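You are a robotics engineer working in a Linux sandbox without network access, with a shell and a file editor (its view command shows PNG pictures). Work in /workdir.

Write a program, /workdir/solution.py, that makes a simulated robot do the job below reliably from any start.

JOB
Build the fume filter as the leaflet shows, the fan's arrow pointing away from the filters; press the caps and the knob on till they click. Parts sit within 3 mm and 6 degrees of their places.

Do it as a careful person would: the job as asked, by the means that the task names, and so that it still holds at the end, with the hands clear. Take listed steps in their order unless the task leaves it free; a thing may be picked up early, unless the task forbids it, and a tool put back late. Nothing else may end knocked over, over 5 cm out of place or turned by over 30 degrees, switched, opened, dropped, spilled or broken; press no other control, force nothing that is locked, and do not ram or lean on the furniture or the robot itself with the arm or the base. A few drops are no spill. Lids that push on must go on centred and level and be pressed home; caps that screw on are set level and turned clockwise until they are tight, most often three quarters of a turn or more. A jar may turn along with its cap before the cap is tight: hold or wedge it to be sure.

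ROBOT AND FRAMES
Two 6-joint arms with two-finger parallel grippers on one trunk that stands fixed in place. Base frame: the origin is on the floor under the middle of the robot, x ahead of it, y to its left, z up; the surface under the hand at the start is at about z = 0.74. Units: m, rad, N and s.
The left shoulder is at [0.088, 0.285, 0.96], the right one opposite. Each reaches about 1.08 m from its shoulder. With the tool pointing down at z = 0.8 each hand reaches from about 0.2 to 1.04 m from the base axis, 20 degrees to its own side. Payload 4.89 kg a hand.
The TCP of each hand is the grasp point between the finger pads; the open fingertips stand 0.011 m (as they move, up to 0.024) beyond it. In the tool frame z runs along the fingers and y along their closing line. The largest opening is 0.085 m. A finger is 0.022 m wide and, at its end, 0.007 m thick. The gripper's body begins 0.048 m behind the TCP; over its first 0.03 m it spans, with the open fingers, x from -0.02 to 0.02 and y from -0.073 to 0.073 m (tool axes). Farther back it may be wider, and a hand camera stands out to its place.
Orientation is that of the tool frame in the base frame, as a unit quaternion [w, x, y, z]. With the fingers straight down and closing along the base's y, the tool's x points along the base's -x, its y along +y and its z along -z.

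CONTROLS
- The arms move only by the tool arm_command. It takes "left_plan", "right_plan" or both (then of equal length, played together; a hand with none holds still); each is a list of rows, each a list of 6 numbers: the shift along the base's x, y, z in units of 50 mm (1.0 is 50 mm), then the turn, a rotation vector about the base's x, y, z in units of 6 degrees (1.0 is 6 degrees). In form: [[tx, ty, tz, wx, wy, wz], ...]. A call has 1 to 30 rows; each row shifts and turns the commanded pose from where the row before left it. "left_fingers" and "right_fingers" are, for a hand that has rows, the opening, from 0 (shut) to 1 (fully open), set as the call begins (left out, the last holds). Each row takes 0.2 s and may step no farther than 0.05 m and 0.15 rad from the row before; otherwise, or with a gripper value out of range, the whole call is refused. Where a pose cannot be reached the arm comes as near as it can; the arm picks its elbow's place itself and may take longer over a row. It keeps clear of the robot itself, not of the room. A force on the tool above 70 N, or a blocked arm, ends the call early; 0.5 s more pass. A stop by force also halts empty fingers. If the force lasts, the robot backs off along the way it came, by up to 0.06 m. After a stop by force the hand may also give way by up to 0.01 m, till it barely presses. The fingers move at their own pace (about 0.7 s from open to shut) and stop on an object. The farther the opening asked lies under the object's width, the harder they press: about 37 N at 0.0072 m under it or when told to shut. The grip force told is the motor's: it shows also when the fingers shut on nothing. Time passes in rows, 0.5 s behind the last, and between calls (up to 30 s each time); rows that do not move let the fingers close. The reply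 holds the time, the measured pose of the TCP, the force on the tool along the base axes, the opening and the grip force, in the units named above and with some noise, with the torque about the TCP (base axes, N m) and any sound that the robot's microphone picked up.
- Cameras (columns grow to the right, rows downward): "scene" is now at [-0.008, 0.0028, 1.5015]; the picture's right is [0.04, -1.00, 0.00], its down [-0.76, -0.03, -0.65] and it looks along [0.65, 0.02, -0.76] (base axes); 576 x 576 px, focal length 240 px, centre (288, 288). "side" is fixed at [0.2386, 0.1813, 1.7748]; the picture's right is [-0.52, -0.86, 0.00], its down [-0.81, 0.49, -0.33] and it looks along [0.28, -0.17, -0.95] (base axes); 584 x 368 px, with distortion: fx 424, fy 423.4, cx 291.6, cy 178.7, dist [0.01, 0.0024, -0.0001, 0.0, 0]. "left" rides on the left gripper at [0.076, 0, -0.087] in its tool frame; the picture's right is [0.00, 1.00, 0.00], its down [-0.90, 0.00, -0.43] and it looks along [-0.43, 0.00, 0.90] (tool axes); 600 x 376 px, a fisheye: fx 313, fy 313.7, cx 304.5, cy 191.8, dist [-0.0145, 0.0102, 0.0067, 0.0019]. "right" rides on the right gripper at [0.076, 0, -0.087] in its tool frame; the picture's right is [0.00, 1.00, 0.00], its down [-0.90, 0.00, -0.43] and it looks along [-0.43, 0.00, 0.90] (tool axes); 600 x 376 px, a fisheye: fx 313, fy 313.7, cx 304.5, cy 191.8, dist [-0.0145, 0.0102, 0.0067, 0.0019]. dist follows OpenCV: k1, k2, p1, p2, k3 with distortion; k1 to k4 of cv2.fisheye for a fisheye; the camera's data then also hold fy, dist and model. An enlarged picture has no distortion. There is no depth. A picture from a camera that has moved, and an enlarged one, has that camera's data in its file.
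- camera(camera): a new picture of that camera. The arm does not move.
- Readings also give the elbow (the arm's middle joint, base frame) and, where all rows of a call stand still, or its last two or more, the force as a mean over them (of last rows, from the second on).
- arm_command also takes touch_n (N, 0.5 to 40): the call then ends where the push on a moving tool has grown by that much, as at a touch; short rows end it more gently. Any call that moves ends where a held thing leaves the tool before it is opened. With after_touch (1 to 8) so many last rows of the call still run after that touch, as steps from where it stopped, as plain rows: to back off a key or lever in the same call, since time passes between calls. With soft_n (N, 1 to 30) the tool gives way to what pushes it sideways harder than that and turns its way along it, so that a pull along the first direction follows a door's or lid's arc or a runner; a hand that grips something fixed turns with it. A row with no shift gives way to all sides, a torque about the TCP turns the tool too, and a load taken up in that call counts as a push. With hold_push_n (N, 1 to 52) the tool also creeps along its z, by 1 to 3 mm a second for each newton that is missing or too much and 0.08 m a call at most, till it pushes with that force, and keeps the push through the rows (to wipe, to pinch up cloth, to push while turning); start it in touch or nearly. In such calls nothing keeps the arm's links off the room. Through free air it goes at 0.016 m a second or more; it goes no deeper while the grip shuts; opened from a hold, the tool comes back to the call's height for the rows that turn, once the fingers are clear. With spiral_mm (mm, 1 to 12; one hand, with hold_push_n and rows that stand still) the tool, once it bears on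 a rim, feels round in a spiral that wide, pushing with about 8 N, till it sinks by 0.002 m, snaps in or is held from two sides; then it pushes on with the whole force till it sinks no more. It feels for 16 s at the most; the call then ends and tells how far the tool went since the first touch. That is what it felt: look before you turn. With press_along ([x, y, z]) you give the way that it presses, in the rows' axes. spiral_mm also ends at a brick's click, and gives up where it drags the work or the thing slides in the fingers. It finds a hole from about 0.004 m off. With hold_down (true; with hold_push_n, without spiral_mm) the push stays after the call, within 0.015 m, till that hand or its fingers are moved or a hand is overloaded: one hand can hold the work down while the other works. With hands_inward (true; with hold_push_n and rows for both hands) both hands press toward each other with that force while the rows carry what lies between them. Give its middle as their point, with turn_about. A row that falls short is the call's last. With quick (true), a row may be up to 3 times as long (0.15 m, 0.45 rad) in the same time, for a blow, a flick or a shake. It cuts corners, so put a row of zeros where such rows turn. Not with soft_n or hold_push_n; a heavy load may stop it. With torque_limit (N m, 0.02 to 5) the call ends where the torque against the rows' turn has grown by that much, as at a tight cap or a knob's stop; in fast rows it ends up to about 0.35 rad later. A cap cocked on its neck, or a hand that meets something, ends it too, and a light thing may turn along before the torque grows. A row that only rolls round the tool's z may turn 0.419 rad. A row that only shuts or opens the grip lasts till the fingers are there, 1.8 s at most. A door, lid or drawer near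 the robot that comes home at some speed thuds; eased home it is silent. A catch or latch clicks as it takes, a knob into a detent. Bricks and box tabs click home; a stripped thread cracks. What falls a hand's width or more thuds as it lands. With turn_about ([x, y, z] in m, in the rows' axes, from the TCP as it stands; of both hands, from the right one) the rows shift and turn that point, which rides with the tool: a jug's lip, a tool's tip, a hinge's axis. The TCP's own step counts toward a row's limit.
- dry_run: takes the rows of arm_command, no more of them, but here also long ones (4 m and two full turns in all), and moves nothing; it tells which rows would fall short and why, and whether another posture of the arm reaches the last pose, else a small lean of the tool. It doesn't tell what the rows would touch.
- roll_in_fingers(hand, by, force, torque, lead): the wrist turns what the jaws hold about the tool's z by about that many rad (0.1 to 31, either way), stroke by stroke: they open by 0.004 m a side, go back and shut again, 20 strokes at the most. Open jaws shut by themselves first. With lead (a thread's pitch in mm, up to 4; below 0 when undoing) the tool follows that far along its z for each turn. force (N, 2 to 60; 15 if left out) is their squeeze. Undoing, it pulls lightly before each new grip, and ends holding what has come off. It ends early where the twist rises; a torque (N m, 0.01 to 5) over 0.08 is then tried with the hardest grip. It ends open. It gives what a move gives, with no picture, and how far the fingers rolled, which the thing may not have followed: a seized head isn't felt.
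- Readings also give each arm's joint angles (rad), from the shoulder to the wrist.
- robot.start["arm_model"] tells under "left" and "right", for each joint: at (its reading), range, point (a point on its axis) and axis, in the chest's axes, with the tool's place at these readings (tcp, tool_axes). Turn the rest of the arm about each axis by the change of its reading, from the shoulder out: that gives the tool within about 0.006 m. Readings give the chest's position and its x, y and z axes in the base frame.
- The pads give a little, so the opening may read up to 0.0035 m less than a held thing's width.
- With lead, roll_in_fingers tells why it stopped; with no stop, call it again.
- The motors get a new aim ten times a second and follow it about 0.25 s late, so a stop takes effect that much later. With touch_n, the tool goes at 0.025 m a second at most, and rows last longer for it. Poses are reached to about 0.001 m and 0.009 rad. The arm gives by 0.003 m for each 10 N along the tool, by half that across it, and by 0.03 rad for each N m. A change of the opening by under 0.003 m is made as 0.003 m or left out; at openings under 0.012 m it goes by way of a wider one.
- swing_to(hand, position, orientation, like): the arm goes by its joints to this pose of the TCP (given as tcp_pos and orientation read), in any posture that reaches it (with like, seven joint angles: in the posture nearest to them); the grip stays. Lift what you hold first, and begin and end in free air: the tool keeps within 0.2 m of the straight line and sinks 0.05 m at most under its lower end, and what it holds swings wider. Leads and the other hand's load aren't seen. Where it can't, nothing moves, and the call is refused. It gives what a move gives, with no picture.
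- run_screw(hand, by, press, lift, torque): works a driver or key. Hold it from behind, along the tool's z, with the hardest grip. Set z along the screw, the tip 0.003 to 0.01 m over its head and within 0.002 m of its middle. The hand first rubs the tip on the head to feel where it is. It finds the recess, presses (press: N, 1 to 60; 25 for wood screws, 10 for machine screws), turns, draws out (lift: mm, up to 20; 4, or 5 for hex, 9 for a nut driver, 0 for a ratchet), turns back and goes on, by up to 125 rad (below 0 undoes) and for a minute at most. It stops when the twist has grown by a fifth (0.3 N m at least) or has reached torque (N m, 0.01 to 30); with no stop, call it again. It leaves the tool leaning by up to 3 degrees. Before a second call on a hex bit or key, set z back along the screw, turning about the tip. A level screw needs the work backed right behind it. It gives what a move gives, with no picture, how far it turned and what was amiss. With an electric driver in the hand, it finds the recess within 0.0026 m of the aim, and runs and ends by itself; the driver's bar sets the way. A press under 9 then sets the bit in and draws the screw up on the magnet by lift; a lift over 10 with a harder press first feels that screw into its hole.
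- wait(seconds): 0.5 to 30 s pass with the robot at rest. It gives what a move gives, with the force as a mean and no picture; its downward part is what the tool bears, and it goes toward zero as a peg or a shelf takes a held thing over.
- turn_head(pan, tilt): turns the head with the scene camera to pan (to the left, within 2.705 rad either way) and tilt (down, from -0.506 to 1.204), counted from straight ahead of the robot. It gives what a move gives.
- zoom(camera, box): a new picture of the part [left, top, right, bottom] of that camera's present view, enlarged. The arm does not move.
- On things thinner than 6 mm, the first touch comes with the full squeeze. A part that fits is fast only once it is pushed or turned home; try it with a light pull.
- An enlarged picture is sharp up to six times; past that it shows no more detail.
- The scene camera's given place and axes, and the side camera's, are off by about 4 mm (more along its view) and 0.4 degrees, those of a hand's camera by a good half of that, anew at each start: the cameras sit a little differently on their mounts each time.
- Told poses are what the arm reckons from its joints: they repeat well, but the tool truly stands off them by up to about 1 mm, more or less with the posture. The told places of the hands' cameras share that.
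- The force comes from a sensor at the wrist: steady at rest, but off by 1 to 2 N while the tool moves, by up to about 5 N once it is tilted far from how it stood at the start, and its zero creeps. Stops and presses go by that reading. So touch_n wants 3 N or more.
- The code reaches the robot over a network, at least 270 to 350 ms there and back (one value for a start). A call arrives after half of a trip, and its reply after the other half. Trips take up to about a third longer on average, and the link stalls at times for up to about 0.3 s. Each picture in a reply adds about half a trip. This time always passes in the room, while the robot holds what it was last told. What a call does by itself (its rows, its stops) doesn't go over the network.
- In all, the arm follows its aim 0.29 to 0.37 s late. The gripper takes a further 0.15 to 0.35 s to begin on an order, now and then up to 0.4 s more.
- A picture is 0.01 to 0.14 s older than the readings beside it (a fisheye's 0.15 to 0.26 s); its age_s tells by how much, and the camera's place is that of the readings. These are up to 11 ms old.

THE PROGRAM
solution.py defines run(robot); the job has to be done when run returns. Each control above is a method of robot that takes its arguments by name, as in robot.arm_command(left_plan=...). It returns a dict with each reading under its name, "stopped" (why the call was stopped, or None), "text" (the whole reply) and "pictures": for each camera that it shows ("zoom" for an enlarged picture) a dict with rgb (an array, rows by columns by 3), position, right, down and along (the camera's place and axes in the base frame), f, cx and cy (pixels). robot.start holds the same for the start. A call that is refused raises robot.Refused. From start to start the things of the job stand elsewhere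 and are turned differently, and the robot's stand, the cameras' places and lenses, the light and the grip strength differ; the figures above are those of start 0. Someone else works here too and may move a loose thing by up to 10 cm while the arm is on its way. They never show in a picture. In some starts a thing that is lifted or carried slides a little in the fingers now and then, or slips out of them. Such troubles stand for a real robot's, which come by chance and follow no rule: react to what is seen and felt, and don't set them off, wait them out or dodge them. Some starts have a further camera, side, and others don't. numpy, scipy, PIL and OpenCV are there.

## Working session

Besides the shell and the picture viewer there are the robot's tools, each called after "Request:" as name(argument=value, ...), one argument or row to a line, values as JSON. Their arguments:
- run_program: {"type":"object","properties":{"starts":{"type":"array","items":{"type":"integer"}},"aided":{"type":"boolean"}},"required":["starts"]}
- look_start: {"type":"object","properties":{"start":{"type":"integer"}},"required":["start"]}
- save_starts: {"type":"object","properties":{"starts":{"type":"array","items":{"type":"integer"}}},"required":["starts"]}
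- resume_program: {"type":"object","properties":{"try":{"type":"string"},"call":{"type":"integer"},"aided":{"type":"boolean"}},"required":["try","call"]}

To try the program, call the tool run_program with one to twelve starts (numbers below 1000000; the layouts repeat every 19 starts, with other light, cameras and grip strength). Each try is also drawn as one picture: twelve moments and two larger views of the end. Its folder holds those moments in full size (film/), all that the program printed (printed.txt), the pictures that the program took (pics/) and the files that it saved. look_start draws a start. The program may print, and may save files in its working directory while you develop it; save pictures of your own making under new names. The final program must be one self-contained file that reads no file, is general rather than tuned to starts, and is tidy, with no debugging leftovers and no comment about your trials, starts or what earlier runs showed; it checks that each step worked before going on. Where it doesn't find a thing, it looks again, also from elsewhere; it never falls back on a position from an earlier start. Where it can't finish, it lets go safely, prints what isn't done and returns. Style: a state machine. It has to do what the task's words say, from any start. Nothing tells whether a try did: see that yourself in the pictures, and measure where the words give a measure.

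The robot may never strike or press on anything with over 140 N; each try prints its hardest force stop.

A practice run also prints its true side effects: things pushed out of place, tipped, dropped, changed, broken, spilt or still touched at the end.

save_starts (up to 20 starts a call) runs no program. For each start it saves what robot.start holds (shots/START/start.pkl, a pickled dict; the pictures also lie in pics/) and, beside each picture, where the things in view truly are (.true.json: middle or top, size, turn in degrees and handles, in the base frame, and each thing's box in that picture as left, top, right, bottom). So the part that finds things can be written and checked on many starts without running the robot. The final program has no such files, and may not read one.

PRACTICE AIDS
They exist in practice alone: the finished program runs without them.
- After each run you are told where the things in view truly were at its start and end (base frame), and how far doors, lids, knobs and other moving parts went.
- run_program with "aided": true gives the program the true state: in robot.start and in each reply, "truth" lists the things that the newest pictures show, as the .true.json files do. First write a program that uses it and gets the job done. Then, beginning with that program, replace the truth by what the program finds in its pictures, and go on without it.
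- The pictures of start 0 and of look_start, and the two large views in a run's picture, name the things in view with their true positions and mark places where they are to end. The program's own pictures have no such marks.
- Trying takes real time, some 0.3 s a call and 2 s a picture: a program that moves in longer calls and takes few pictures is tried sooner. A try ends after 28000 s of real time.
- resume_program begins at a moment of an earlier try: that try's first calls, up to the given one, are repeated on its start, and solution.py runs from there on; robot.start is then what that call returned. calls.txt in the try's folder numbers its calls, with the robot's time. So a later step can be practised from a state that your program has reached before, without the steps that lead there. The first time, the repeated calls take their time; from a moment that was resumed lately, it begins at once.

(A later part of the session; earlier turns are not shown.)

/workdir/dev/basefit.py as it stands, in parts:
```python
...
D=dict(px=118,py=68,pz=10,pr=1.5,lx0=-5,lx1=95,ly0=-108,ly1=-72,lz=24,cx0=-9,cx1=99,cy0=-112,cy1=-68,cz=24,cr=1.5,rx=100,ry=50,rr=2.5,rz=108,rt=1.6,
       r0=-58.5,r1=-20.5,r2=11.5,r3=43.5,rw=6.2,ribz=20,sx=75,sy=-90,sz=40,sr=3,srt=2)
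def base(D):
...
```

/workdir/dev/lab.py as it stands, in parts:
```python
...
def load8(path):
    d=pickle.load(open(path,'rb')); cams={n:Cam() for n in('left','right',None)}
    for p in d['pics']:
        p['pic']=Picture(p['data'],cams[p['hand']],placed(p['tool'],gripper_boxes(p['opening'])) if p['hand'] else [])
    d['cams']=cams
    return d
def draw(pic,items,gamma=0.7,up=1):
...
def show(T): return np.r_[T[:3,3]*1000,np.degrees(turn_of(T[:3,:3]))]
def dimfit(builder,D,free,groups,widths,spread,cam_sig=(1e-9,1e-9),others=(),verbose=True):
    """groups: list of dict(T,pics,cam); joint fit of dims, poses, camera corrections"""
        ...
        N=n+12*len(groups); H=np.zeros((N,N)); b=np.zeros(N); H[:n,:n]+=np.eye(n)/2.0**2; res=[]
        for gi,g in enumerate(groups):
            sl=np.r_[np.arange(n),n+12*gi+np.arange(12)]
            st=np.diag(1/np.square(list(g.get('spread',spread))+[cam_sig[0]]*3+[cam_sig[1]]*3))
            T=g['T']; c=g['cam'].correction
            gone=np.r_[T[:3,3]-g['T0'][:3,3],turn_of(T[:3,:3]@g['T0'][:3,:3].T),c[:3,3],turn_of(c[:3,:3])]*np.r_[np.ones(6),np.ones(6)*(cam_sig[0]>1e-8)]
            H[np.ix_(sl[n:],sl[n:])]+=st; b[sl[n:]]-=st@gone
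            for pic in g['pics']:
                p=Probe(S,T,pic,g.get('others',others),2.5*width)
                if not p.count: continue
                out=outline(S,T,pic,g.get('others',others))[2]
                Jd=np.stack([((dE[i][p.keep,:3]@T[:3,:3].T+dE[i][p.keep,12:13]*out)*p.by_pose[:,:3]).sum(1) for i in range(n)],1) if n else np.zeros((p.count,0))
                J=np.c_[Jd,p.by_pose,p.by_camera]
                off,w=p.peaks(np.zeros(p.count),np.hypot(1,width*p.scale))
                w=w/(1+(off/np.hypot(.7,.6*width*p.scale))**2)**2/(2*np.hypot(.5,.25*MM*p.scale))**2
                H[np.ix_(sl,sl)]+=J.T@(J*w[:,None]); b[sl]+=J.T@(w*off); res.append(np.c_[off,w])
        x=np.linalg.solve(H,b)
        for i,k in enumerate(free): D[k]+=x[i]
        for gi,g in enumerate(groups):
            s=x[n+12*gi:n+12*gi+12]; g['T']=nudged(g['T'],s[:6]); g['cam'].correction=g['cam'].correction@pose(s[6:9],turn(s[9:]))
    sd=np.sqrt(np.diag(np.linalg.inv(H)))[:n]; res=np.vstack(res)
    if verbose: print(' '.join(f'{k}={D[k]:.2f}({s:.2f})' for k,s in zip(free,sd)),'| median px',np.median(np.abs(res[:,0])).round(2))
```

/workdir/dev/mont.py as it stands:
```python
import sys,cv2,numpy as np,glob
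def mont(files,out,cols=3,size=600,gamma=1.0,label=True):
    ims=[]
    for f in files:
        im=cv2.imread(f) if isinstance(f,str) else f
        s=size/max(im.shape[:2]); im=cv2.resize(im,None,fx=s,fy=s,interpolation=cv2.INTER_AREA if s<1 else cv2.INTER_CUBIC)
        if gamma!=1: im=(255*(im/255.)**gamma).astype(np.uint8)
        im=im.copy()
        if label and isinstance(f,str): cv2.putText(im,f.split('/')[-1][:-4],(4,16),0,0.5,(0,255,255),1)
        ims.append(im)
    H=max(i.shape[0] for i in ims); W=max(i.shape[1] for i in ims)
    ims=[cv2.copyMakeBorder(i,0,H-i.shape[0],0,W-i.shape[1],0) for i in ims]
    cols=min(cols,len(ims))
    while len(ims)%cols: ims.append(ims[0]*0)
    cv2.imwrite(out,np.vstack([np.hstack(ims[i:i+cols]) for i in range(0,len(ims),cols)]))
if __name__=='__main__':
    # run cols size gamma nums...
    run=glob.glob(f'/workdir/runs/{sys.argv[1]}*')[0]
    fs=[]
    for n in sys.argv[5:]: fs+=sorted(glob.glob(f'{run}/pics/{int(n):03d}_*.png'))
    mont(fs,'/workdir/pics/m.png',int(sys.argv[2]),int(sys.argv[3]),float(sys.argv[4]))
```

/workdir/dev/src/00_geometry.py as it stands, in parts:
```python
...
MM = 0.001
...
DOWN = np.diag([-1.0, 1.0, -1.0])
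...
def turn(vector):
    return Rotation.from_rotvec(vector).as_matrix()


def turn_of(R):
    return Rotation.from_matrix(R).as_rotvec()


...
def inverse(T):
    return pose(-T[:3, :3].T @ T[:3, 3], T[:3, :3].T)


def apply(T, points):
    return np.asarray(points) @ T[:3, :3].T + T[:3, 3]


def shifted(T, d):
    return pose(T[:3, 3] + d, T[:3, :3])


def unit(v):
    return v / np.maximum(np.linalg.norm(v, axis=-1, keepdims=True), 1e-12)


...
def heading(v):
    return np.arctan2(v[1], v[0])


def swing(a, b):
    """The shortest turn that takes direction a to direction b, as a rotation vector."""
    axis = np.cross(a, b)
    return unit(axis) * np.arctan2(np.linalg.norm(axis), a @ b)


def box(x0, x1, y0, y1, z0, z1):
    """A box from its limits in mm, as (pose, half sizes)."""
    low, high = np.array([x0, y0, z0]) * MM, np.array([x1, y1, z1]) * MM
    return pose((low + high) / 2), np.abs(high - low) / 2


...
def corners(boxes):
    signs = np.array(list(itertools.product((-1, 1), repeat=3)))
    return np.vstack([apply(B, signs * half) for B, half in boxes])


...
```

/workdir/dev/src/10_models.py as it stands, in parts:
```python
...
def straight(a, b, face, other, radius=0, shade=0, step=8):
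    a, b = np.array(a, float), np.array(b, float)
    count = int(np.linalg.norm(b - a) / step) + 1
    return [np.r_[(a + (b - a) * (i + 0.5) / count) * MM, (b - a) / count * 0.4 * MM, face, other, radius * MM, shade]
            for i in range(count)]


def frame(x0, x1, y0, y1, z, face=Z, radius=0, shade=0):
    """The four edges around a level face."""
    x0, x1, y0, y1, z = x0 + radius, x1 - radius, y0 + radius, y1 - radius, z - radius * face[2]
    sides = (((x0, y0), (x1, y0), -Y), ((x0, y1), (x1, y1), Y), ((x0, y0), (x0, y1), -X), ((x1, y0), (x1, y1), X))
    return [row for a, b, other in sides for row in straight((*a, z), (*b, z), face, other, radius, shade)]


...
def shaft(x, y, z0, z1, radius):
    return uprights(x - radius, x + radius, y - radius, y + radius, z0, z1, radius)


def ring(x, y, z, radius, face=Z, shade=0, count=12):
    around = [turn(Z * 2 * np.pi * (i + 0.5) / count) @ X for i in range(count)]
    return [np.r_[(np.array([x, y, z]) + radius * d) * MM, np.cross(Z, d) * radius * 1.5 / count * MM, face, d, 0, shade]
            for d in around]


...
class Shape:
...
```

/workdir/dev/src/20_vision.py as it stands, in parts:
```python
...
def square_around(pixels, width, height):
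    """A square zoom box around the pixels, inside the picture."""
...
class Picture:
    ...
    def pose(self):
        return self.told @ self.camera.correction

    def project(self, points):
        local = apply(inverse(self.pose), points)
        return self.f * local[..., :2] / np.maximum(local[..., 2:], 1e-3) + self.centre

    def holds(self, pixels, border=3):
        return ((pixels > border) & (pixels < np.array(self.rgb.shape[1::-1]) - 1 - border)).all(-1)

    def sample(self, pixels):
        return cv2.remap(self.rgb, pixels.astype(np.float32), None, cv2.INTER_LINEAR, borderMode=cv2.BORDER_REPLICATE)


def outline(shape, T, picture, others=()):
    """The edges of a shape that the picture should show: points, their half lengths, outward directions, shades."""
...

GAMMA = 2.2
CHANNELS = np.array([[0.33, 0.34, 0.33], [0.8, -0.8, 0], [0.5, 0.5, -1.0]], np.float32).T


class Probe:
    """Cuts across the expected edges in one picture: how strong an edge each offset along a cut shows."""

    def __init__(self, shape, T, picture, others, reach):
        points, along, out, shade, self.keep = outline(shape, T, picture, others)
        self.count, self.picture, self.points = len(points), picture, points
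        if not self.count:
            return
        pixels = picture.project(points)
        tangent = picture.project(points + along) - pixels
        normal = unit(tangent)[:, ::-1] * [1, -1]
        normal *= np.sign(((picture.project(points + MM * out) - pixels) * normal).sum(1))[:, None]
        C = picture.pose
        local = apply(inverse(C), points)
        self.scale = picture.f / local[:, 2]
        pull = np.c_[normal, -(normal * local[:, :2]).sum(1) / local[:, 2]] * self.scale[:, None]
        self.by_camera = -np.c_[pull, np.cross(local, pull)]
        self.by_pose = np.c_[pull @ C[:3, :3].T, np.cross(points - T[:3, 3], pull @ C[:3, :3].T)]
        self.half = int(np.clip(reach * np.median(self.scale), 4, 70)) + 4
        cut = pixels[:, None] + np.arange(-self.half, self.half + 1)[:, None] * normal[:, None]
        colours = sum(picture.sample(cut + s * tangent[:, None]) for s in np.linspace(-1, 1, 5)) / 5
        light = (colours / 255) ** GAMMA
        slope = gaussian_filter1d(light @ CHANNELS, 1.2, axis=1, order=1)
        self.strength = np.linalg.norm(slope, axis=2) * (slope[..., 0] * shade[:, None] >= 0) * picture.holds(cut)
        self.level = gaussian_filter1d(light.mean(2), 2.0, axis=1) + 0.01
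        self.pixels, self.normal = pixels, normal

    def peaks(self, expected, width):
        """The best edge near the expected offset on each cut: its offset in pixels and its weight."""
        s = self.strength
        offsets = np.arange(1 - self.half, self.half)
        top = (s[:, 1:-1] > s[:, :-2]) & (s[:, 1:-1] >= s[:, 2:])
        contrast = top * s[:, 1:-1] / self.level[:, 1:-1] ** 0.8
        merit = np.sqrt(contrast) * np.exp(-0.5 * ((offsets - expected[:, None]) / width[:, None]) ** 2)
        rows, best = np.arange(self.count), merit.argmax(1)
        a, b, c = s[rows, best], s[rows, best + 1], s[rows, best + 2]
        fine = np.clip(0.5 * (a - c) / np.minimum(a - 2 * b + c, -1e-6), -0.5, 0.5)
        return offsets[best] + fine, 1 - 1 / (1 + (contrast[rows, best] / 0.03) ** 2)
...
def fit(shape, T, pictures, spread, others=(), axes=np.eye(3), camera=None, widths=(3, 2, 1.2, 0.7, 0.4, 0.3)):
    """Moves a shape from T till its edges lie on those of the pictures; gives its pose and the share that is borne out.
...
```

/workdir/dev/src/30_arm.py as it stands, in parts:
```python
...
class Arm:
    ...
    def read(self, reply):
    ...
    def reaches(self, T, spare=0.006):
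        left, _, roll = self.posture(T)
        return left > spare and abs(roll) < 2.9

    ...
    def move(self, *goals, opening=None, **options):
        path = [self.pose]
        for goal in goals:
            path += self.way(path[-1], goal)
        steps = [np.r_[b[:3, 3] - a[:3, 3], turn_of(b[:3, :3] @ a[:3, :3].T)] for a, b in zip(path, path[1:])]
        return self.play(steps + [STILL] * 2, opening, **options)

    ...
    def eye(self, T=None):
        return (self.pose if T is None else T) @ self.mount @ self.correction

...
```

```bash
cd /workdir/dev; cat > /tmp/a.py <<'E'
from basefit import *
import lab
for gam in (1.8,2.2):
    lab.GAMMA=gam
    G=[]
    D.update(lz=18.3,cz=18,sz=31,sx=74,sy=-91.3,cx0=-10,cx1=100,rt=1.6,ribz=18,pz=8,rw=6,cy1=-68,rr=2.5)
    for s in (0,1,6):
      d=load8(f'/workdir/runs/008_start{s}/data.pkl')
      for h in('left','right'):
        G.append(dict(T=d['B'],pics=[p['pic'] for p in d['pics'] if p['hand']==h and p['tag'] in('roll','shift')],cam=d['cams'][h],name=(s,h)))
    sp=[3*MM,3*MM,0.01*MM,1e-4,1e-4,0.02]
    dimfit(base,D,[],G,[3,3,2,2,1.5,1,1,1,.7],sp,(2*MM,.005))
    free=[k for k in D if k not in('rx','ry','rz','pr','cr','cy1')]
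    print(gam);dimfit(base,D,free,G,[1]*4+[.5]*6,sp,(2*MM,.005))
S=base(D)
for g in G:
    print(g['name'],show(inverse(g['T0'])@g['T']),show(g['cam'].correction))
    print('   per picture:',np.array([show(inverse(g['T'])@fit(S,g['T'],[p],[3*MM]*2+[1e-5,1e-4,1e-4,.02],widths=(1,.5,.3))[0])[[0,1,5]] for p in g['pics']]).std(0))
def crop(pic,T,c,r):
    im=draw(pic,[(S,T)],up=4); p=pic.project(apply(T,np.array(c)*MM))*4
    return cv2.getRectSubPix(im,(r,r),tuple(p.tolist()))
g=G[0]
mont([crop(g['pics'][i],g['T'],c,450) for i in (1,2,8) for c in ([75,-90,20],[100,-50,100],[-110,-60,10],[0,-60,10])],'/workdir/pics/m.png',4,450)
E
./py /tmp/a.py
```

```text
 | median px 0.58
1.8
px=117.90(0.04) py=67.96(0.03) pz=11.74(0.11) lx0=-5.04(0.05) lx1=95.05(0.06) ly0=-108.07(0.04) ly1=-71.95(0.04) lz=20.09(0.11) cx0=-10.03(0.09) cx1=99.88(0.09) cy0=-111.94(0.06) cz=19.70(0.17) rr=2.32(0.02) rt=1.52(0.03) r0=-58.51(0.03) r1=-20.51(0.03) r2=11.49(0.03) r3=43.48(0.03) rw=6.04(0.01) ribz=19.63(0.09) sx=74.04(0.09) sy=-91.88(0.07) sz=31.28(0.21) sr=3.12(0.08) srt=2.07(0.06) | median px 0.26
 | median px 0.61
2.2
px=117.93(0.04) py=67.98(0.03) pz=11.76(0.11) lx0=-5.01(0.06) lx1=95.02(0.06) ly0=-108.05(0.04) ly1=-72.00(0.04) lz=20.05(0.11) cx0=-10.05(0.09) cx1=99.90(0.09) cy0=-111.98(0.06) cz=19.70(0.18) rr=2.36(0.02) rt=1.49(0.03) r0=-58.51(0.03) r1=-20.51(0.03) r2=11.49(0.03) r3=43.48(0.03) rw=6.02(0.01) ribz=19.65(0.09) sx=74.05(0.09) sy=-91.91(0.07) sz=31.24(0.20) sr=3.18(0.08) srt=2.05(0.06) | median px 0.26
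(0, 'left') [ 0.98 -1.64  0.   -0.    0.    0.08] [-0.37  1.37  1.45 -0.23  0.03  0.23]
   per picture: [0.07 0.11 0.02]
(0, 'right') [-0.3  -0.03  0.   -0.    0.    0.13] [ 0.69  1.53  3.26  0.04 -0.13  0.13]
   per picture: [0.1  0.12 0.03]
(1, 'left') [ 1.56  0.67 -0.    0.   -0.   -0.14] [-1.18 -0.11 -1.05  0.18  0.13  0.16]
   per picture: [0.08 0.08 0.02]
(1, 'right') [-1.21  0.22 -0.    0.    0.   -0.21] [-0.92  1.55 -2.24  0.12 -0.38 -0.03]
   per picture: [0.44 0.64 0.13]
(6, 'left') [-1.28 -0.64 -0.   -0.    0.   -0.44] [ 1.6   2.2  -0.46 -0.21  0.14 -0.1 ]
   per picture: [0.11 0.09 0.03]
(6, 'right') [-0.46  0.44  0.    0.    0.   -0.42] [ 0.42 -0.55  1.28  0.02 -0.08  0.04]
   per picture: [0.11 0.15 0.02]
```

View /workdir/pics/m.png

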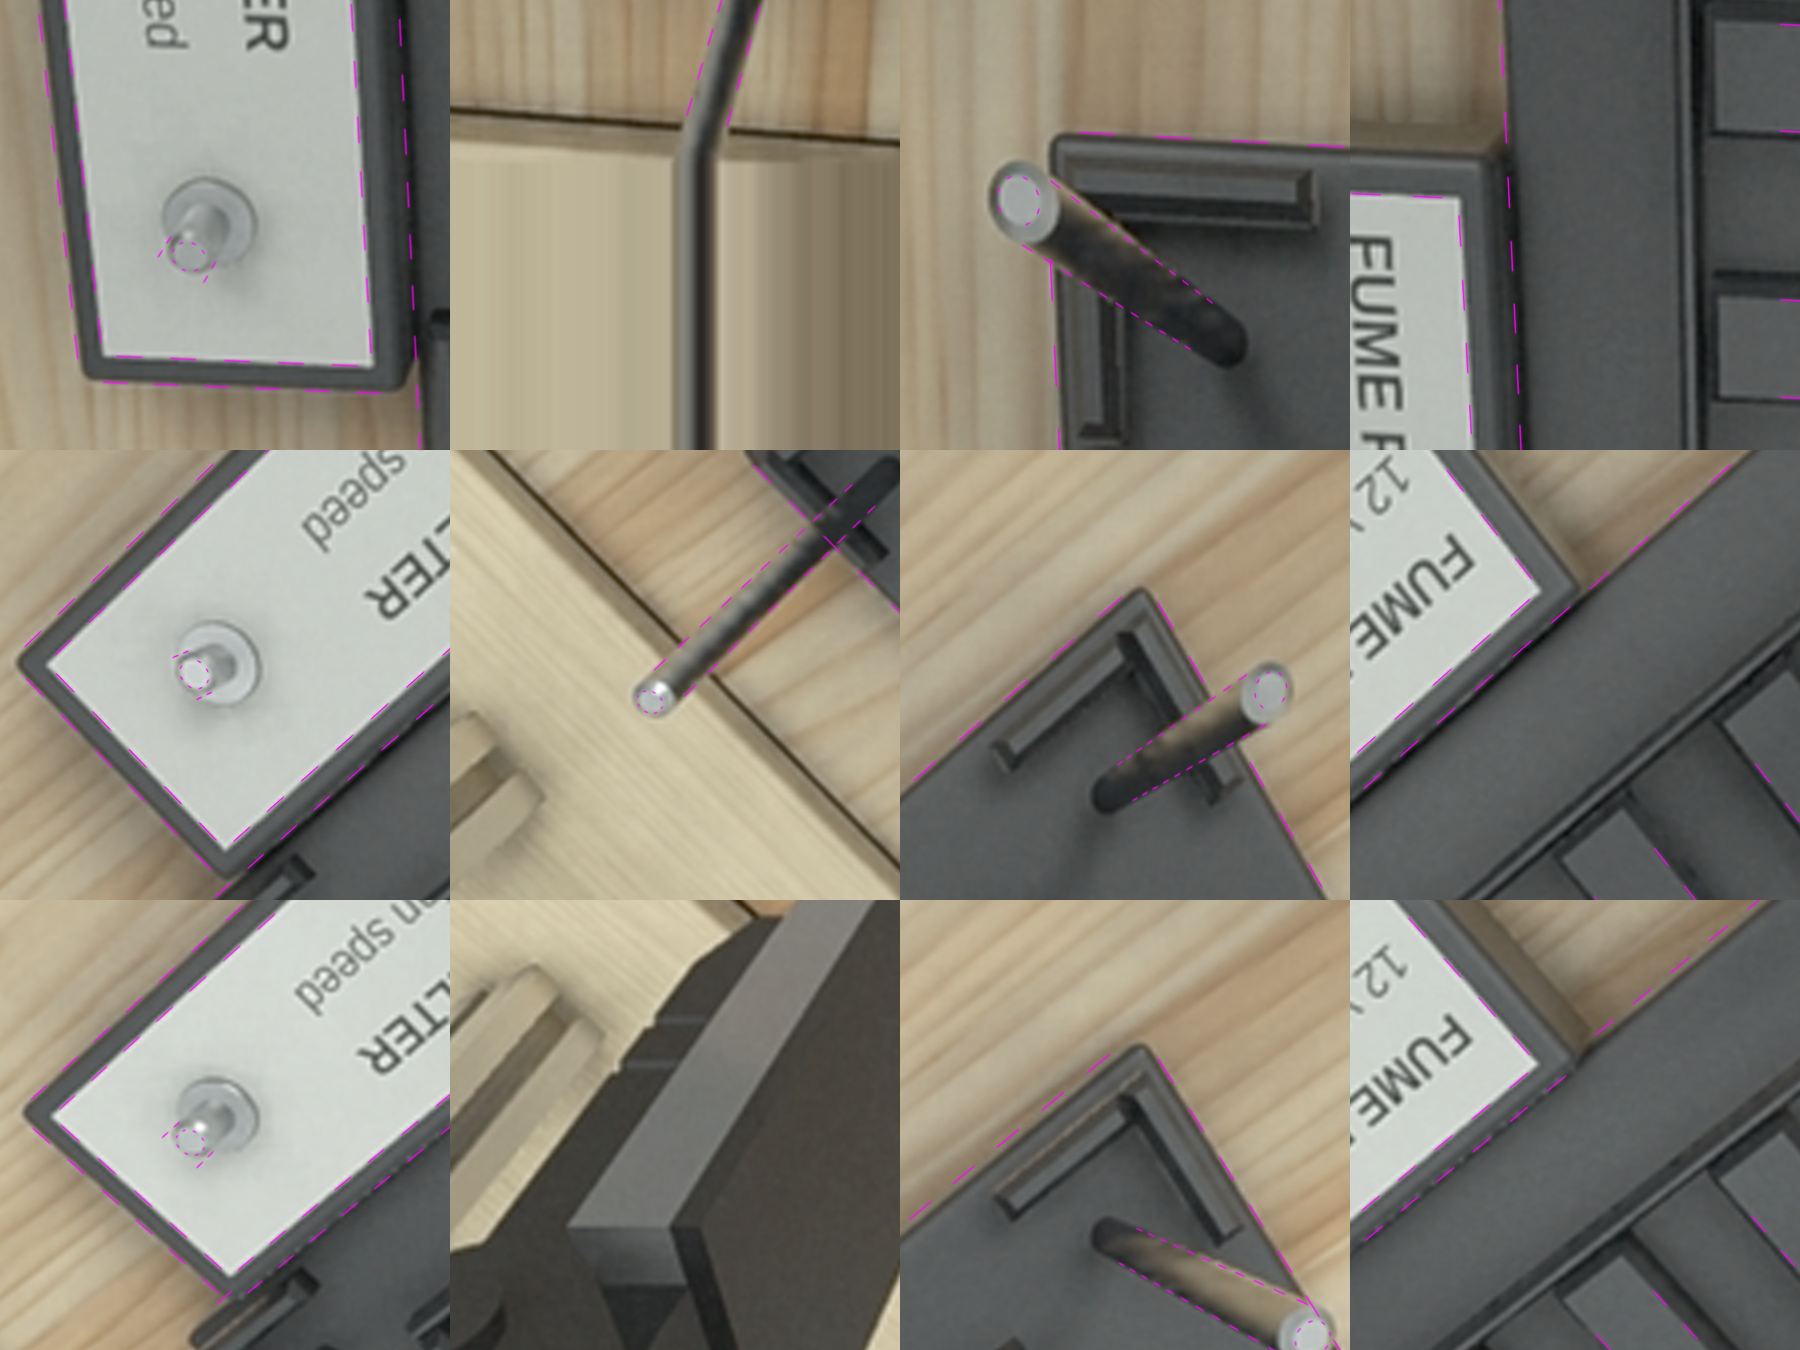

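```bash
cd /workdir/dev; python3 - <<'E'
s=open('src/20_vision.py').read()
s=s[:s.index('GAMMA = 2.2')]
s+='''CHANNELS = np.array([[0.33, 0.34, 0.33], [0.8, -0.8, 0], [0.5, 0.5, -1.0]], np.float32).T


def probe(shape, T, picture, others, doubt):
    """Cuts across a shape's expected edges as far as its pose is in doubt.

    For each cut: how a step of the pose and of the camera moves it, the offsets (px) and weights
    of the clearest edges found on it, and the picture's scale there.
    """
    points, along, out, shade, _ = outline(shape, T, picture, others)
    if not len(points):
        return np.zeros((0, 12)), np.zeros((0, 6)), np.zeros((0, 6)), np.zeros(0)
    pixels, C = picture.project(points), picture.pose
    tangent = picture.project(points + along) - pixels
    normal = unit(tangent)[:, ::-1] * [1, -1]
    normal *= np.sign(((picture.project(points + MM * out) - pixels) * normal).sum(1))[:, None]
    local = apply(inverse(C), points)
    scale = picture.f / local[:, 2]
    pull = np.c_[normal, -(normal * local[:, :2]).sum(1) / local[:, 2]] * scale[:, None]
    J = np.c_[pull @ C[:3, :3].T, np.cross(points - T[:3, 3], pull @ C[:3, :3].T), -pull, -np.cross(local, pull)]
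    half = int(min(2.5 * np.linalg.norm(J[:, :6] @ doubt, axis=1).max(), 90)) + 7
    cut = pixels[:, None] + np.arange(-half, half + 1)[:, None] * normal[:, None]
    light = (sum(picture.sample(cut + s * tangent[:, None]) for s in np.linspace(-1, 1, 5)) / 5 / 255) ** 2.2
    slope = gaussian_filter1d(light @ CHANNELS, 1.2, axis=1, order=1)
    strength = np.linalg.norm(slope, axis=2)
    a, b, c = strength[:, :-2], strength[:, 1:-1], strength[:, 2:]
    contrast = strength / (gaussian_filter1d(light.mean(2), 2.0, axis=1) + 0.01) ** 0.8
    contrast = (contrast * (slope[..., 0] * shade[:, None] >= 0) * picture.holds(cut))[:, 1:-1] * (b > a) * (b >= c)
    offsets = np.arange(1 - half, half) + np.clip(0.5 * (a - c) / np.minimum(a - 2 * b + c, -1e-9), -0.5, 0.5)
    best = np.argsort(-contrast / (1 + np.abs(offsets) / half), axis=1)[:, :6]
    contrast = np.take_along_axis(contrast, best, 1)
    weights = (1 - 1 / (1 + (contrast / 0.025) ** 2)) * (contrast / (contrast.max(1, keepdims=True) + 1e-9)) ** 0.3
    return J, np.take_along_axis(offsets, best, 1), weights, scale


def joined(cuts):
    return [np.concatenate(column) for column in zip(*cuts)]


def search(cuts, doubt):
    """The step within the doubt that puts the most cuts on edges, found by narrowing random draws."""
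    J, offsets, weights, _ = (column[::len(cuts[0]) // 500 + 1] for column in cuts)
    J, rng, grid = J[:, :6] @ doubt, np.random.default_rng(0), np.arange(-100, 100.1, 0.5)
    draws = rng.normal(size=(2500, 6)) * 1.2
    for shrink in (0.35, 0.2, 0.12, 0.07, 0.04):
        width = np.hypot(0.8, shrink * np.linalg.norm(J, axis=1))[:, None, None]
        table = (weights[..., None] / (1 + ((grid - offsets[..., None]) / width) ** 2) ** 2).max(1)
        places = np.clip(2 * draws @ J.T + 200.5, 0, 400).astype(int)
        score = table[np.arange(len(J)), places].mean(1) - 0.003 * (draws ** 2).sum(1)
        best = draws[np.argsort(-score)[:40]]
        draws = np.vstack([best, np.repeat(best, 25, axis=0) + rng.normal(size=(1000, 6)) * shrink])
    return doubt @ best[0]


def solve(cuts, expected, width, stiffness, gone):
    """Robust least squares for the step that puts the cuts on their edges; gives it and how well each cut agrees."""
    J, offsets, weights, scale = cuts
    J, rows = J[:, :len(gone)], np.arange(len(J))
    for _ in range(4):
        agree = weights / (1 + ((offsets - expected[:, None]) / np.hypot(1.2, width * scale)[:, None]) ** 2) ** 2
        best = agree.argmax(1)
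        w = agree[rows, best] / np.hypot(0.8, 0.3 * MM * scale) ** 2
        step = np.linalg.solve(J.T @ (J * w[:, None]) + stiffness, J.T @ (w * offsets[rows, best]) - stiffness @ gone)
        expected = J @ step
    return step, agree[rows, best]


def nudged(T, step):
    return pose(T[:3, 3] + step[:3], turn(step[3:]) @ T[:3, :3])


def difference(A, B):
    return np.r_[A[:3, 3] - B[:3, 3], turn_of(A[:3, :3] @ B[:3, :3].T)]


def fit(shape, start, pictures, spread, others=(), axes=np.eye(3)):
    """Moves a shape till its edges lie on those of the pictures; gives its pose and the share of edges borne out.

    spread tells how far the start may be off: three shifts in mm and three turns in degrees, along the axes.
    """
    doubt = np.kron(np.eye(2), axes) * np.r_[np.array(spread[:3]) * MM, np.radians(spread[3:])]
    stiffness, T = np.linalg.inv(doubt @ doubt.T), start
    for share, width in ((1, None), (0.3, None), (0.1, 0.8), (0.05, 0.5), (0.02, 0.4)):
        cuts = joined([probe(shape, T, picture, others, doubt * share) for picture in pictures])
        if len(cuts[0]) < 6:
            return start, 0.0
        if width is None:
            T = nudged(T, search(cuts, doubt * share))
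        else:
            step, agree = solve(cuts, np.zeros(len(cuts[0])), width * MM, stiffness, difference(T, start))
            T = nudged(T, step)
    return T, float(agree.mean())


def calibrate(camera, pictures, T, doubt):
    """Fits the camera's mounting together with the base's pose, which is known within doubt (mm, degrees)."""
    seen = [fit(BASE, T, [picture], (5, 5, 3, 0.3, 0.3, 1.5)) for picture in pictures]
    sigma = np.r_[np.array(doubt[:3]) * MM, np.radians(doubt[3:]), [3 * MM] * 3, [0.006] * 3]
    kept = [(picture, own) for picture, (own, support) in zip(pictures, seen) if support > 0.3]
    for width in (1.0, 0.6, 0.4, 0.4) if kept else ():
        cuts = [probe(BASE, own, picture, (), np.zeros((6, 6))) for picture, own in kept]
        ahead = np.concatenate([cut[0][:, :6] @ difference(own, T) for cut, (_, own) in zip(cuts, kept)])
        cuts = joined(cuts)
        cuts[1] += ahead[:, None]
        gone = np.r_[np.zeros(6), difference(camera.correction, np.eye(4))]
        step, _ = solve(cuts, ahead, width * MM, np.diag(sigma ** -2.0), gone)
        T, camera.correction = nudged(T, step[:6]), camera.correction @ nudged(np.eye(4), step[6:])
        kept = [(picture, T) for picture, _ in kept]
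    return T, len(kept)


'''
open('src/20_vision.py','w').write(s)
s=open('src/10_models.py').read()
s+='''

RODS = [(x, y) for x in (-100, 100) for y in (-50, 50)]
PLATE, ROD_TOP, SHAFT, SHAFT_TOP = 12, 108.2, (74, -92), 31.6


def base_shape():
    edges = frame(-118, 118, -68, 68, PLATE, Z, 1.5) + frame(-118, 118, -68, 68, 0, -Z, 1.5)
    edges = [row for row in edges if not (row[1] < -60 * MM and -14 * MM < row[0] < 104 * MM)]
    edges += frame(-5, 95, -108, -72, 20.3, shade=-1)
    edges += [row for row in frame(-10, 100, -112, -68, 20, Z, 1.5) if row[1] < -72 * MM]
    boxes = [box(-117, 117, -67, 67, 0, PLATE - 1), box(-9, 99, -111, -69, 0, 19), box(-80, 80, -46, 46, 0, 19)]
    for x, y in RODS:
        edges += shaft(x, y, 30, 105, 2.45) + ring(x, y, ROD_TOP, 1.5, count=8)
        boxes.append(box(x - 1.8, x + 1.8, y - 1.8, y + 1.8, PLATE, ROD_TOP - 1))
    for x, s in itertools.product((-58.5, -20.5, 11.5, 43.5), (-1, 1)):
        edges += straight((x + 6 * s, -36, 20), (x + 6 * s, 36, 20), Z, s * X, shade=-1, step=12)
    return Shape("base", (236, 136, 2 * PLATE), "black", boxes, edges)


BASE = base_shape()
'''
open('src/10_models.py','w').write(s)
s=open('lab.py').read()
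s=s.replace('''                p=Probe(S,T,pic,g.get('others',others),2.5*width)
                if not p.count: continue
                out=outline(S,T,pic,g.get('others',others))[2]
                Jd=np.stack([((dE[i][p.keep,:3]@T[:3,:3].T+dE[i][p.keep,12:13]*out)*p.by_pose[:,:3]).sum(1) for i in range(n)],1) if n else np.zeros((p.count,0))
                J=np.c_[Jd,p.by_pose,p.by_camera]
                off,w=p.peaks(np.zeros(p.count),np.hypot(1,width*p.scale))
                w=w/(1+(off/np.hypot(.7,.6*width*p.scale))**2)**2/(2*np.hypot(.5,.25*MM*p.scale))**2
''','''                J,offs,ws,sc=probe(S,T,pic,g.get('others',others),np.diag([width]*3+[0]*3))
                if not len(J): continue
                _,_,out,_,keep=outline(S,T,pic,g.get('others',others))
                Jd=np.stack([((dE[i][keep,:3]@T[:3,:3].T+dE[i][keep,12:13]*out)*J[:,:3]).sum(1) for i in range(n)],1) if n else np.zeros((len(J),0))
                J=np.c_[Jd,J]
                ag=ws/(1+(offs/np.hypot(1.2,width*sc)[:,None])**2)**2; bi=ag.argmax(1); r_=np.arange(len(J))
                off,w=offs[r_,bi],ag[r_,bi]/np.hypot(.8,.3*MM*sc)**2
''')
open('lab.py','w').write(s)
E
cat > /tmp/a.py <<'E'
from lab import *
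import time
rng=np.random.default_rng(1)
for s in (0,1,6):
    for h in('left','right'):
      for sub in (slice(None),[0,2,4,5,6]):
        d=load8(f'/workdir/runs/008_start{s}/data.pkl')
        P=[p['pic'] for p in d['pics'] if p['hand']==h and p['tag'] in('roll','shift')]
        Q=list(np.array(P)[sub]); t=time.time()
        T,n=calibrate(d['cams'][h],Q,nudged(d['B'],rng.normal(size=6)*[.003,.003,0,0,0,.01]),(20,20,.01,.01,.01,5))
        t=time.time()-t
        r=[fit(BASE,T,[p],(3,3,.01,.01,.01,1)) for p in P]
        print(s,h,n,round(t,1),show(inverse(d['B'])@T)[[0,1,5]],show(d['cams'][h].correction),np.array([show(inverse(T)@x[0])[[0,1,5]] for x in r]).std(0),round(min(x[1] for x in r),2))
E
./py /tmp/a.py
cat > collect2.py <<'E'

import pickle
def aim(arm,target,eye,yaw):
    R=turn(yaw*Z)@DOWN
    al=R@arm.mount[:3,2]; want=unit(np.array(target)-eye)
    al=unit(al+0.12*(R@-arm.mount[:3,1]))
    R=turn(swing(al,want))@R
    return pose(eye-R@arm.mount[:3,3],R)
def run(robot):
    A={n:Arm(robot,n) for n in('left','right')}
    tr=robot.start['truth']; b=[t for t in tr if t['name']=='filter base'][0]
    a=np.radians(b['yaw']); B=pose([*b['centre'][:2],0.74],turn(a*Z))@pose([0,0.022,0]); c=B[:3,3]
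    out=[]
    def keep(tag,arm,pts):
        h,w=arm.lens['rgb'].shape[:2]
        r=robot.zoom(camera=arm.name,box=square_around(arm.pixels(pts),w,h))
        out.append(dict(tag=tag,hand=arm.name,data=r['pictures']['zoom'],tool=arm.pose,opening=arm.opening,truth=r['truth']))
    park={n:pose([0.42,0.55*x.side,1.15],DOWN) for n,x in A.items()}
    for n,x in A.items(): x.move(park[n])
    bp=apply(B,corners([box(-120,120,-114,70,0,30)]))
    for n,x in A.items():
        p=np.array([c[0],c[1],0.98]); back=unit((x.shoulder-p)*[1,1,0])
        while not x.reaches(pose(p,DOWN),0.03): p=p+0.01*back
        h0=heading(-back); side=np.cross(Z,back)
        for yaw,d in ((-1.7,0),(0,0.1*side+0.04*back),(0,-0.1*side+0.04*back),(0,0),(1.7,0)):
            x.move(pose(p+d,turn((h0+yaw)*Z)@DOWN)); keep('roll',x,bp)
        done=set()
        todo=[t for t in tr if t['name']!='filter base' and t['centre'][1]*x.side>0]
        if n=='left': todo.append(dict(name='knob',centre=KNOB,size=[.03,.03,.03]))
        else: todo.append(dict(name='shaft',centre=apply(B,[.074,-.092,.025]),size=[.03,.03,.03]))
        for t in todo:
            if t['name'] in done: continue
            done.add(t['name']); m=np.array(t['centre']); r=np.array(t['size']); r=np.array([max(r[:2])]*2+[r[2]])/2*0.8+.004
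            pts=corners([(pose(m),r)])
            for yaw,d in ((0,[-.12,0]),(1.2,[-.04,-.17]),(-1.2,[-.04,.17])):
                T=aim(x,m,np.r_[m[:2]+d,1.0],yaw)
                while not x.reaches(T): T=shifted(T,[-0.01,0,0])
                T[2,3]=max(T[2,3],0.91)
                x.move(T); keep(t['name'],x,pts)
        x.move(shifted(x.pose,0.08*Z),park[n])
    pickle.dump(dict(pics=out,B=B,truth=tr),open('data.pkl','wb'))
E
cat > /tmp/b.py <<'E'
from lab import *
d=load8('/workdir/runs/008_start0/data.pkl')
p=d['pics'][3]['pic']; C=p.pose
r=C[:3,:3]@np.r_[(np.array([46,100])-p.centre)/p.f,1]; print(C[:3,3]+r*(0.756-C[2,3])/r[2]*1, (C[:3,3]+r*(0.756-C[2,3])/r[2]).tolist())
E
./py /tmp/b.py
```

```text
0 left 9 0.7 [ 0.98 -1.65  0.08] [-0.37  1.59  1.18 -0.21  0.03  0.22] [0.09 0.1  0.03] 0.76
0 left 5 0.4 [ 0.96 -1.72  0.05] [-0.38  1.65  1.19 -0.19  0.02  0.25] [0.09 0.11 0.03] 0.75
0 right 9 0.7 [-0.31 -0.04  0.13] [ 0.69  1.79  3.    0.07 -0.13  0.13] [0.11 0.13 0.03] 0.76
0 right 5 0.4 [-0.3   0.03  0.19] [ 0.72  1.87  3.09  0.08 -0.13  0.08] [0.13 0.14 0.03] 0.76
1 left 9 0.6 [ 1.56  0.68 -0.14] [-1.21  0.09 -1.32  0.19  0.14  0.16] [0.09 0.09 0.02] 0.79
1 left 5 0.4 [ 1.53  0.68 -0.18] [-0.95  0.36 -1.26  0.24  0.09  0.19] [0.1  0.1  0.02] 0.78
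1 right 9 0.6 [-1.12  1.54 -0.11] [-3.63  0.93 -0.79 -0.07  0.01  0.05] [0.12 0.14 0.02] 0.74
1 right 5 0.4 [-1.16  1.48 -0.1 ] [-3.61  1.01 -0.81 -0.07  0.    0.04] [0.12 0.15 0.02] 0.74
6 left 9 0.6 [-1.26 -0.63 -0.45] [ 1.59  2.44 -0.79 -0.19  0.14 -0.09] [0.12 0.1  0.03] 0.73
6 left 5 0.4 [-1.12 -0.68 -0.52] [ 1.81  2.56 -0.69 -0.17  0.09 -0.03] [0.12 0.15 0.02] 0.72
6 right 9 0.8 [-0.48  0.44 -0.43] [ 0.43 -0.47  1.01  0.01 -0.08  0.04] [0.12 0.13 0.02] 0.77
6 right 5 0.5 [-0.44  0.49 -0.46] [ 0.69 -0.31  1.11  0.05 -0.13  0.05] [0.13 0.15 0.02] 0.78
[0.45 0.16 0.76] [0.4507568429088761, 0.15901315253991039, 0.756]
```

```bash
cd /workdir; (cat dev/src/[0-3]*.py; echo "KNOB=[0.451,0.159,0.75]"; cat dev/collect2.py) > solution.py; python3 -c "import ast;ast.parse(open('solution.py').read())"
```

```text
(no output)
```

Request:
run_program(
  starts=[0],
  aided=true,
)

```text
start 0: the program ran to its end; ended at 202 s after 90 calls; force stops 0; side effects: none; picture: runs/009_start0/film.png
truly, at the start (base frame, m): filter base middle [0.601, 0.023, 0.794], turned -87.0 degrees; slotted post middle [0.577, -0.182, 0.79], turned -98.0 degrees; slotted post middle [0.577, -0.242, 0.79], turned -91.0 degrees; slotted post middle [0.578, -0.302, 0.79], turned -84.0 degrees; slotted post middle [0.579, -0.362, 0.79], turned -77.0 degrees; side window middle [0.636, -0.271, 0.789], turned 1.0 degrees; end grille middle [0.51, 0.232, 0.789], turned -91.0 degrees; side window middle [0.686, -0.271, 0.789], turned 1.0 degrees; end grille middle [0.646, 0.425, 0.789], turned -91.0 degrees; dust screen middle [0.51, 0.292, 0.789], turned -91.0 degrees; pleated filter middle [0.765, 0.355, 0.751], turned 23.0 degrees; carbon cassette middle [0.512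, 0.431, 0.789], turned -91.0 degrees; carbon cassette middle [0.645, 0.26, 0.789], turned -91.0 degrees; filter fan middle [0.511, 0.361, 0.789], turned 89.0 degrees; filter lid middle [0.468, -0.273, 0.763], turned -89.0 degrees; rod cap middle [0.58, 0.328, 0.756], turned 14.0 degrees
truly, at the end (base frame, m): filter base middle [0.601, 0.023, 0.794], turned -87.0 degrees; slotted post middle [0.577, -0.182, 0.79], turned -98.0 degrees; slotted post middle [0.577, -0.242, 0.79], turned -91.0 degrees; slotted post middle [0.578, -0.302, 0.79], turned -84.0 degrees; slotted post middle [0.579, -0.362, 0.79], turned -77.0 degrees; side window middle [0.636, -0.271, 0.789], turned 1.0 degrees; end grille middle [0.51, 0.232, 0.789], turned -91.0 degrees; side window middle [0.686, -0.271, 0.789], turned 1.0 degrees; end grille middle [0.646, 0.425, 0.789], turned -91.0 degrees; dust screen middle [0.51, 0.292, 0.789], turned -91.0 degrees; pleated filter middle [0.765, 0.355, 0.751], turned 23.0 degrees; carbon cassette middle [0.512, 0.431, 0.789], turned -91.0 degrees; carbon cassette middle [0.645, 0.26, 0.789], turned -91.0 degrees; filter fan middle [0.511, 0.361, 0.789], turned 89.0 degrees; filter lid middle [0.468, -0.273, 0.763], turned -89.0 degrees; rod cap middle [0.58, 0.328, 0.756], turned 14.0 degrees
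```

```bash
cd /workdir/dev; cat > /tmp/a.py <<'E'
from lab import *
d=load8('/workdir/runs/009_start0/data.pkl')
P=d['pics']
print([p['tag'] for p in P])
ims=[]
for tag,ks in (('slotted post',(0,1,2)),('side window',(0,1,2)),('filter lid',(0,1,2)),('knob',(0,1,2)),('rod cap',(0,1)),('shaft',(1,)),('pleated filter',(0,1)),('end grille',(0,1)),('filter fan',(1,))):
    q=[p for p in P if p['tag']==tag]
    ims+=[q[k]['data']['rgb'][...,::-1].copy() for k in ks]
mont(ims,'/workdir/pics/m.png',5,400)
E
./py /tmp/a.py
```

```text
['roll', 'roll', 'roll', 'roll', 'roll', 'end grille', 'end grille', 'end grille', 'dust screen', 'dust screen', 'dust screen', 'pleated filter', 'pleated filter', 'pleated filter', 'carbon cassette', 'carbon cassette', 'carbon cassette', 'filter fan', 'filter fan', 'filter fan', 'rod cap', 'rod cap', 'rod cap', 'knob', 'knob', 'knob', 'roll', 'roll', 'roll', 'roll', 'roll', 'slotted post', 'slotted post', 'slotted post', 'side window', 'side window', 'side window', 'filter lid', 'filter lid', 'filter lid', 'shaft', 'shaft', 'shaft']
```

View /workdir/pics/m.png

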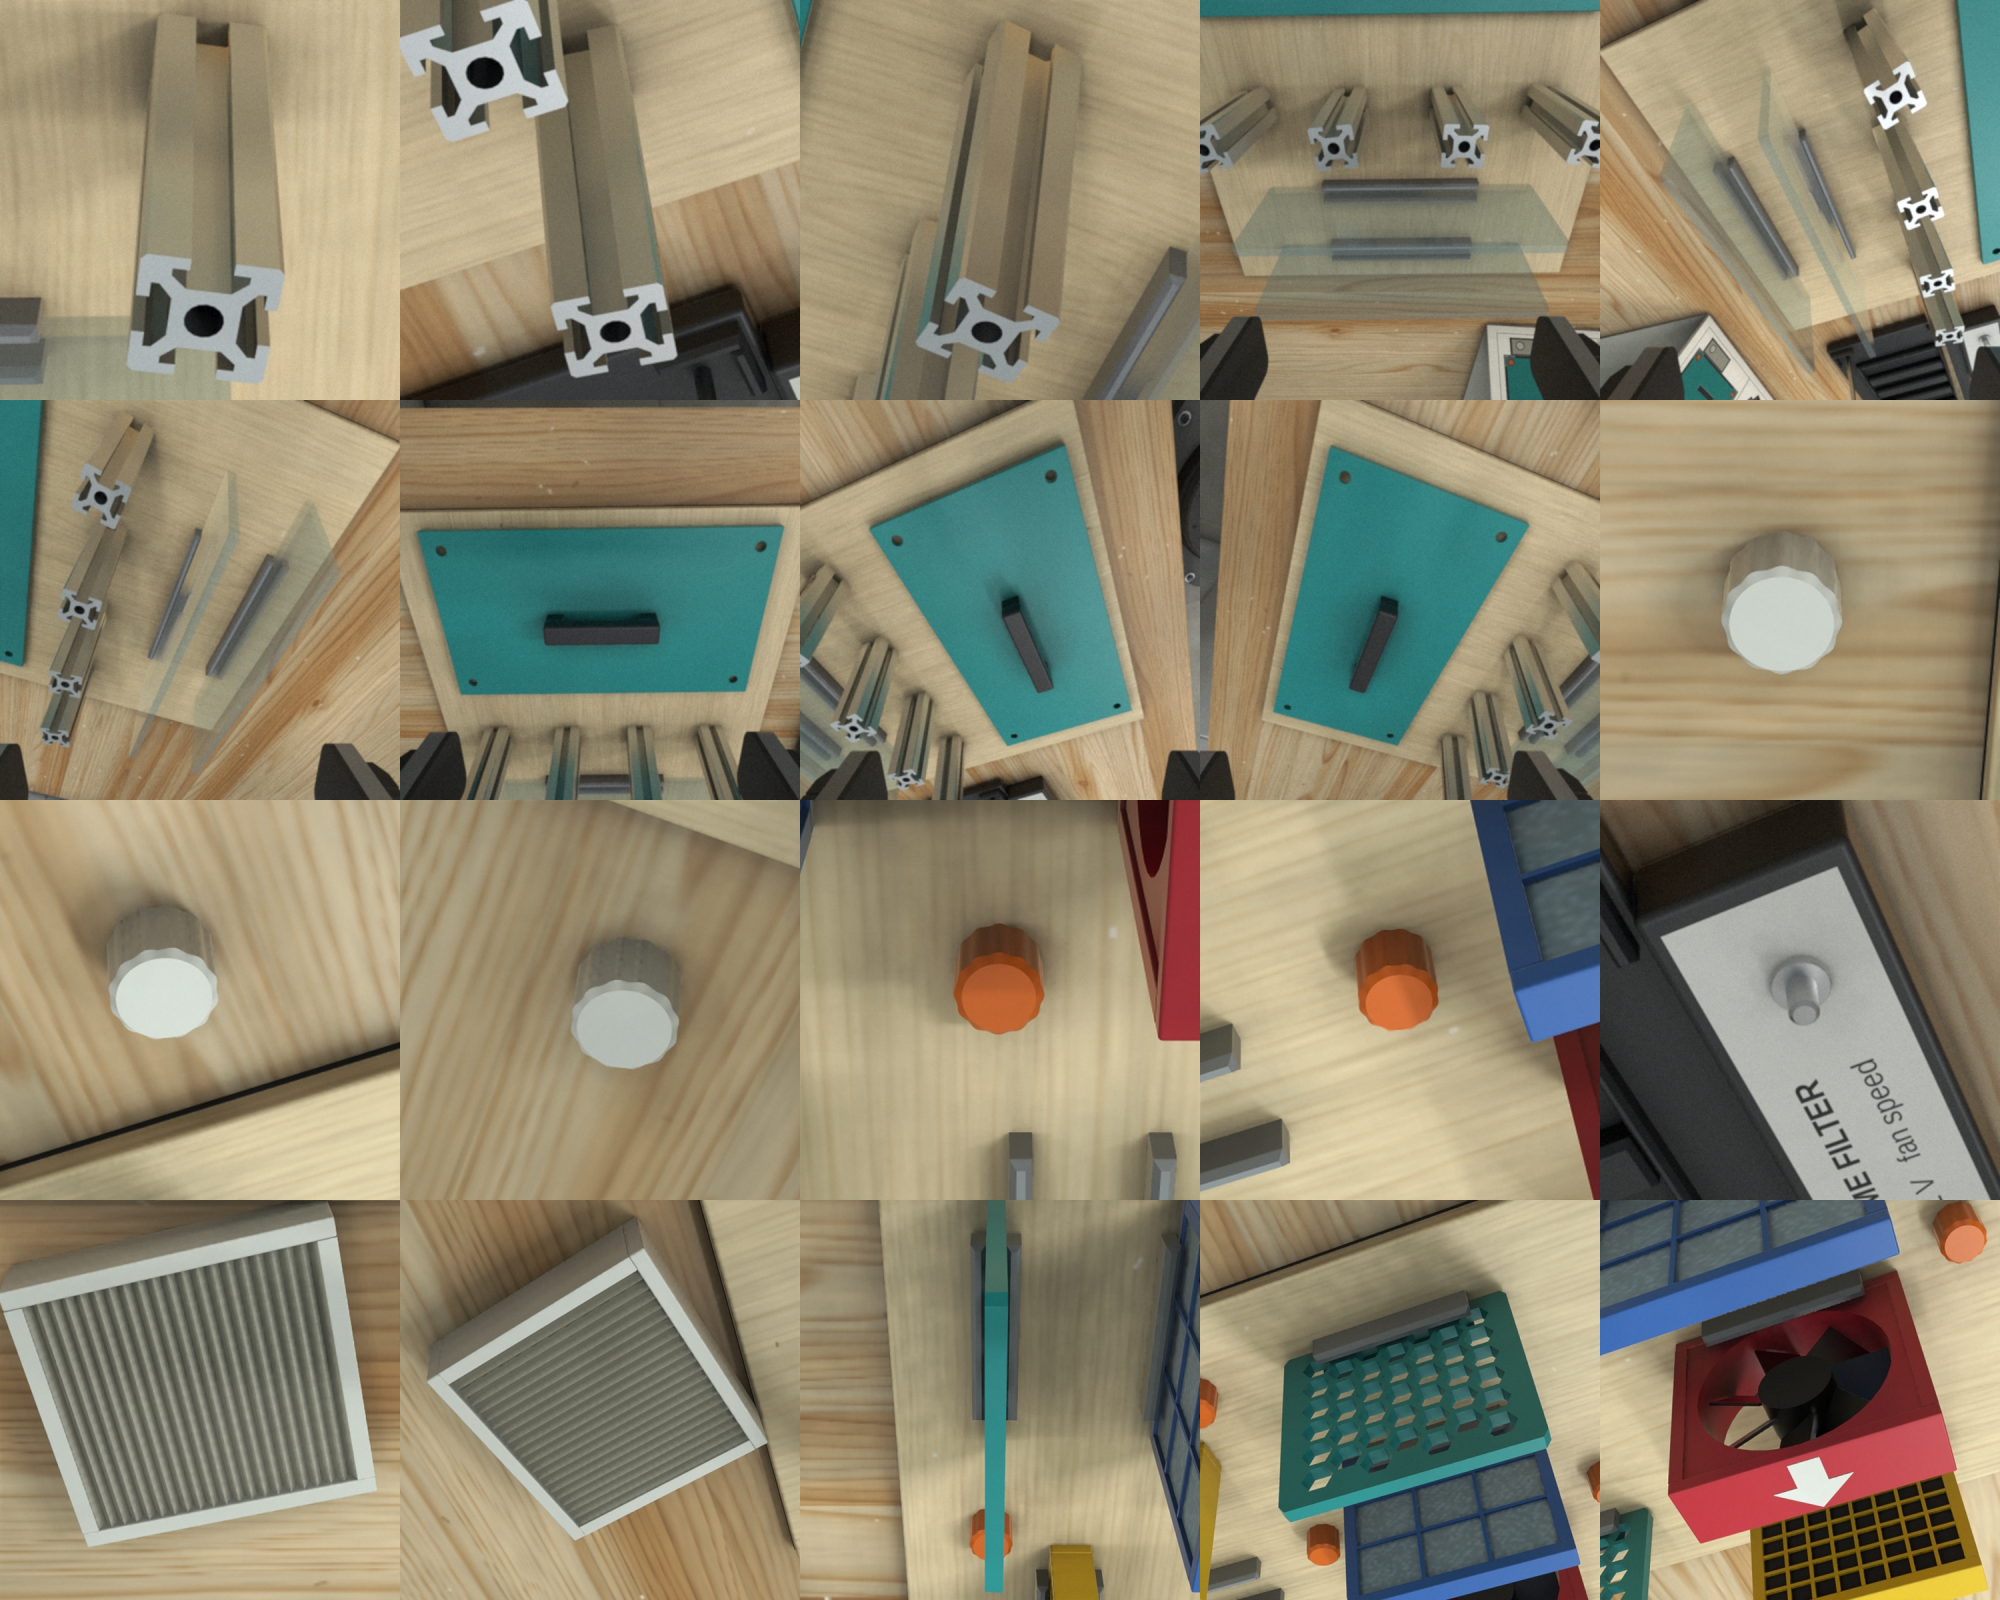

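```bash
cd /workdir/dev; cat > /tmp/a.py <<'E'
from lab import *
d=load8('/workdir/runs/009_start0/data.pkl')
P=d['pics']
def g(tag,k,b=None):
    im=[p for p in P if p['tag']==tag][k]['data']['rgb'][...,::-1].copy()
    if b: im=im[b[1]:b[1]+b[2],b[0]:b[0]+b[2]]
    lo,hi=np.percentile(im,[0.5,99.5]); return np.clip((im-lo)/(hi-lo)*255,0,255).astype(np.uint8)
ims=[g('pleated filter',0),g('pleated filter',1),g('pleated filter',2),g('end grille',1),g('end grille',2),g('side window',1,(60,60,330))]
mont(ims,'/workdir/pics/m.png',3,620)
E
./py /tmp/a.py
```

```text
(no output)
```

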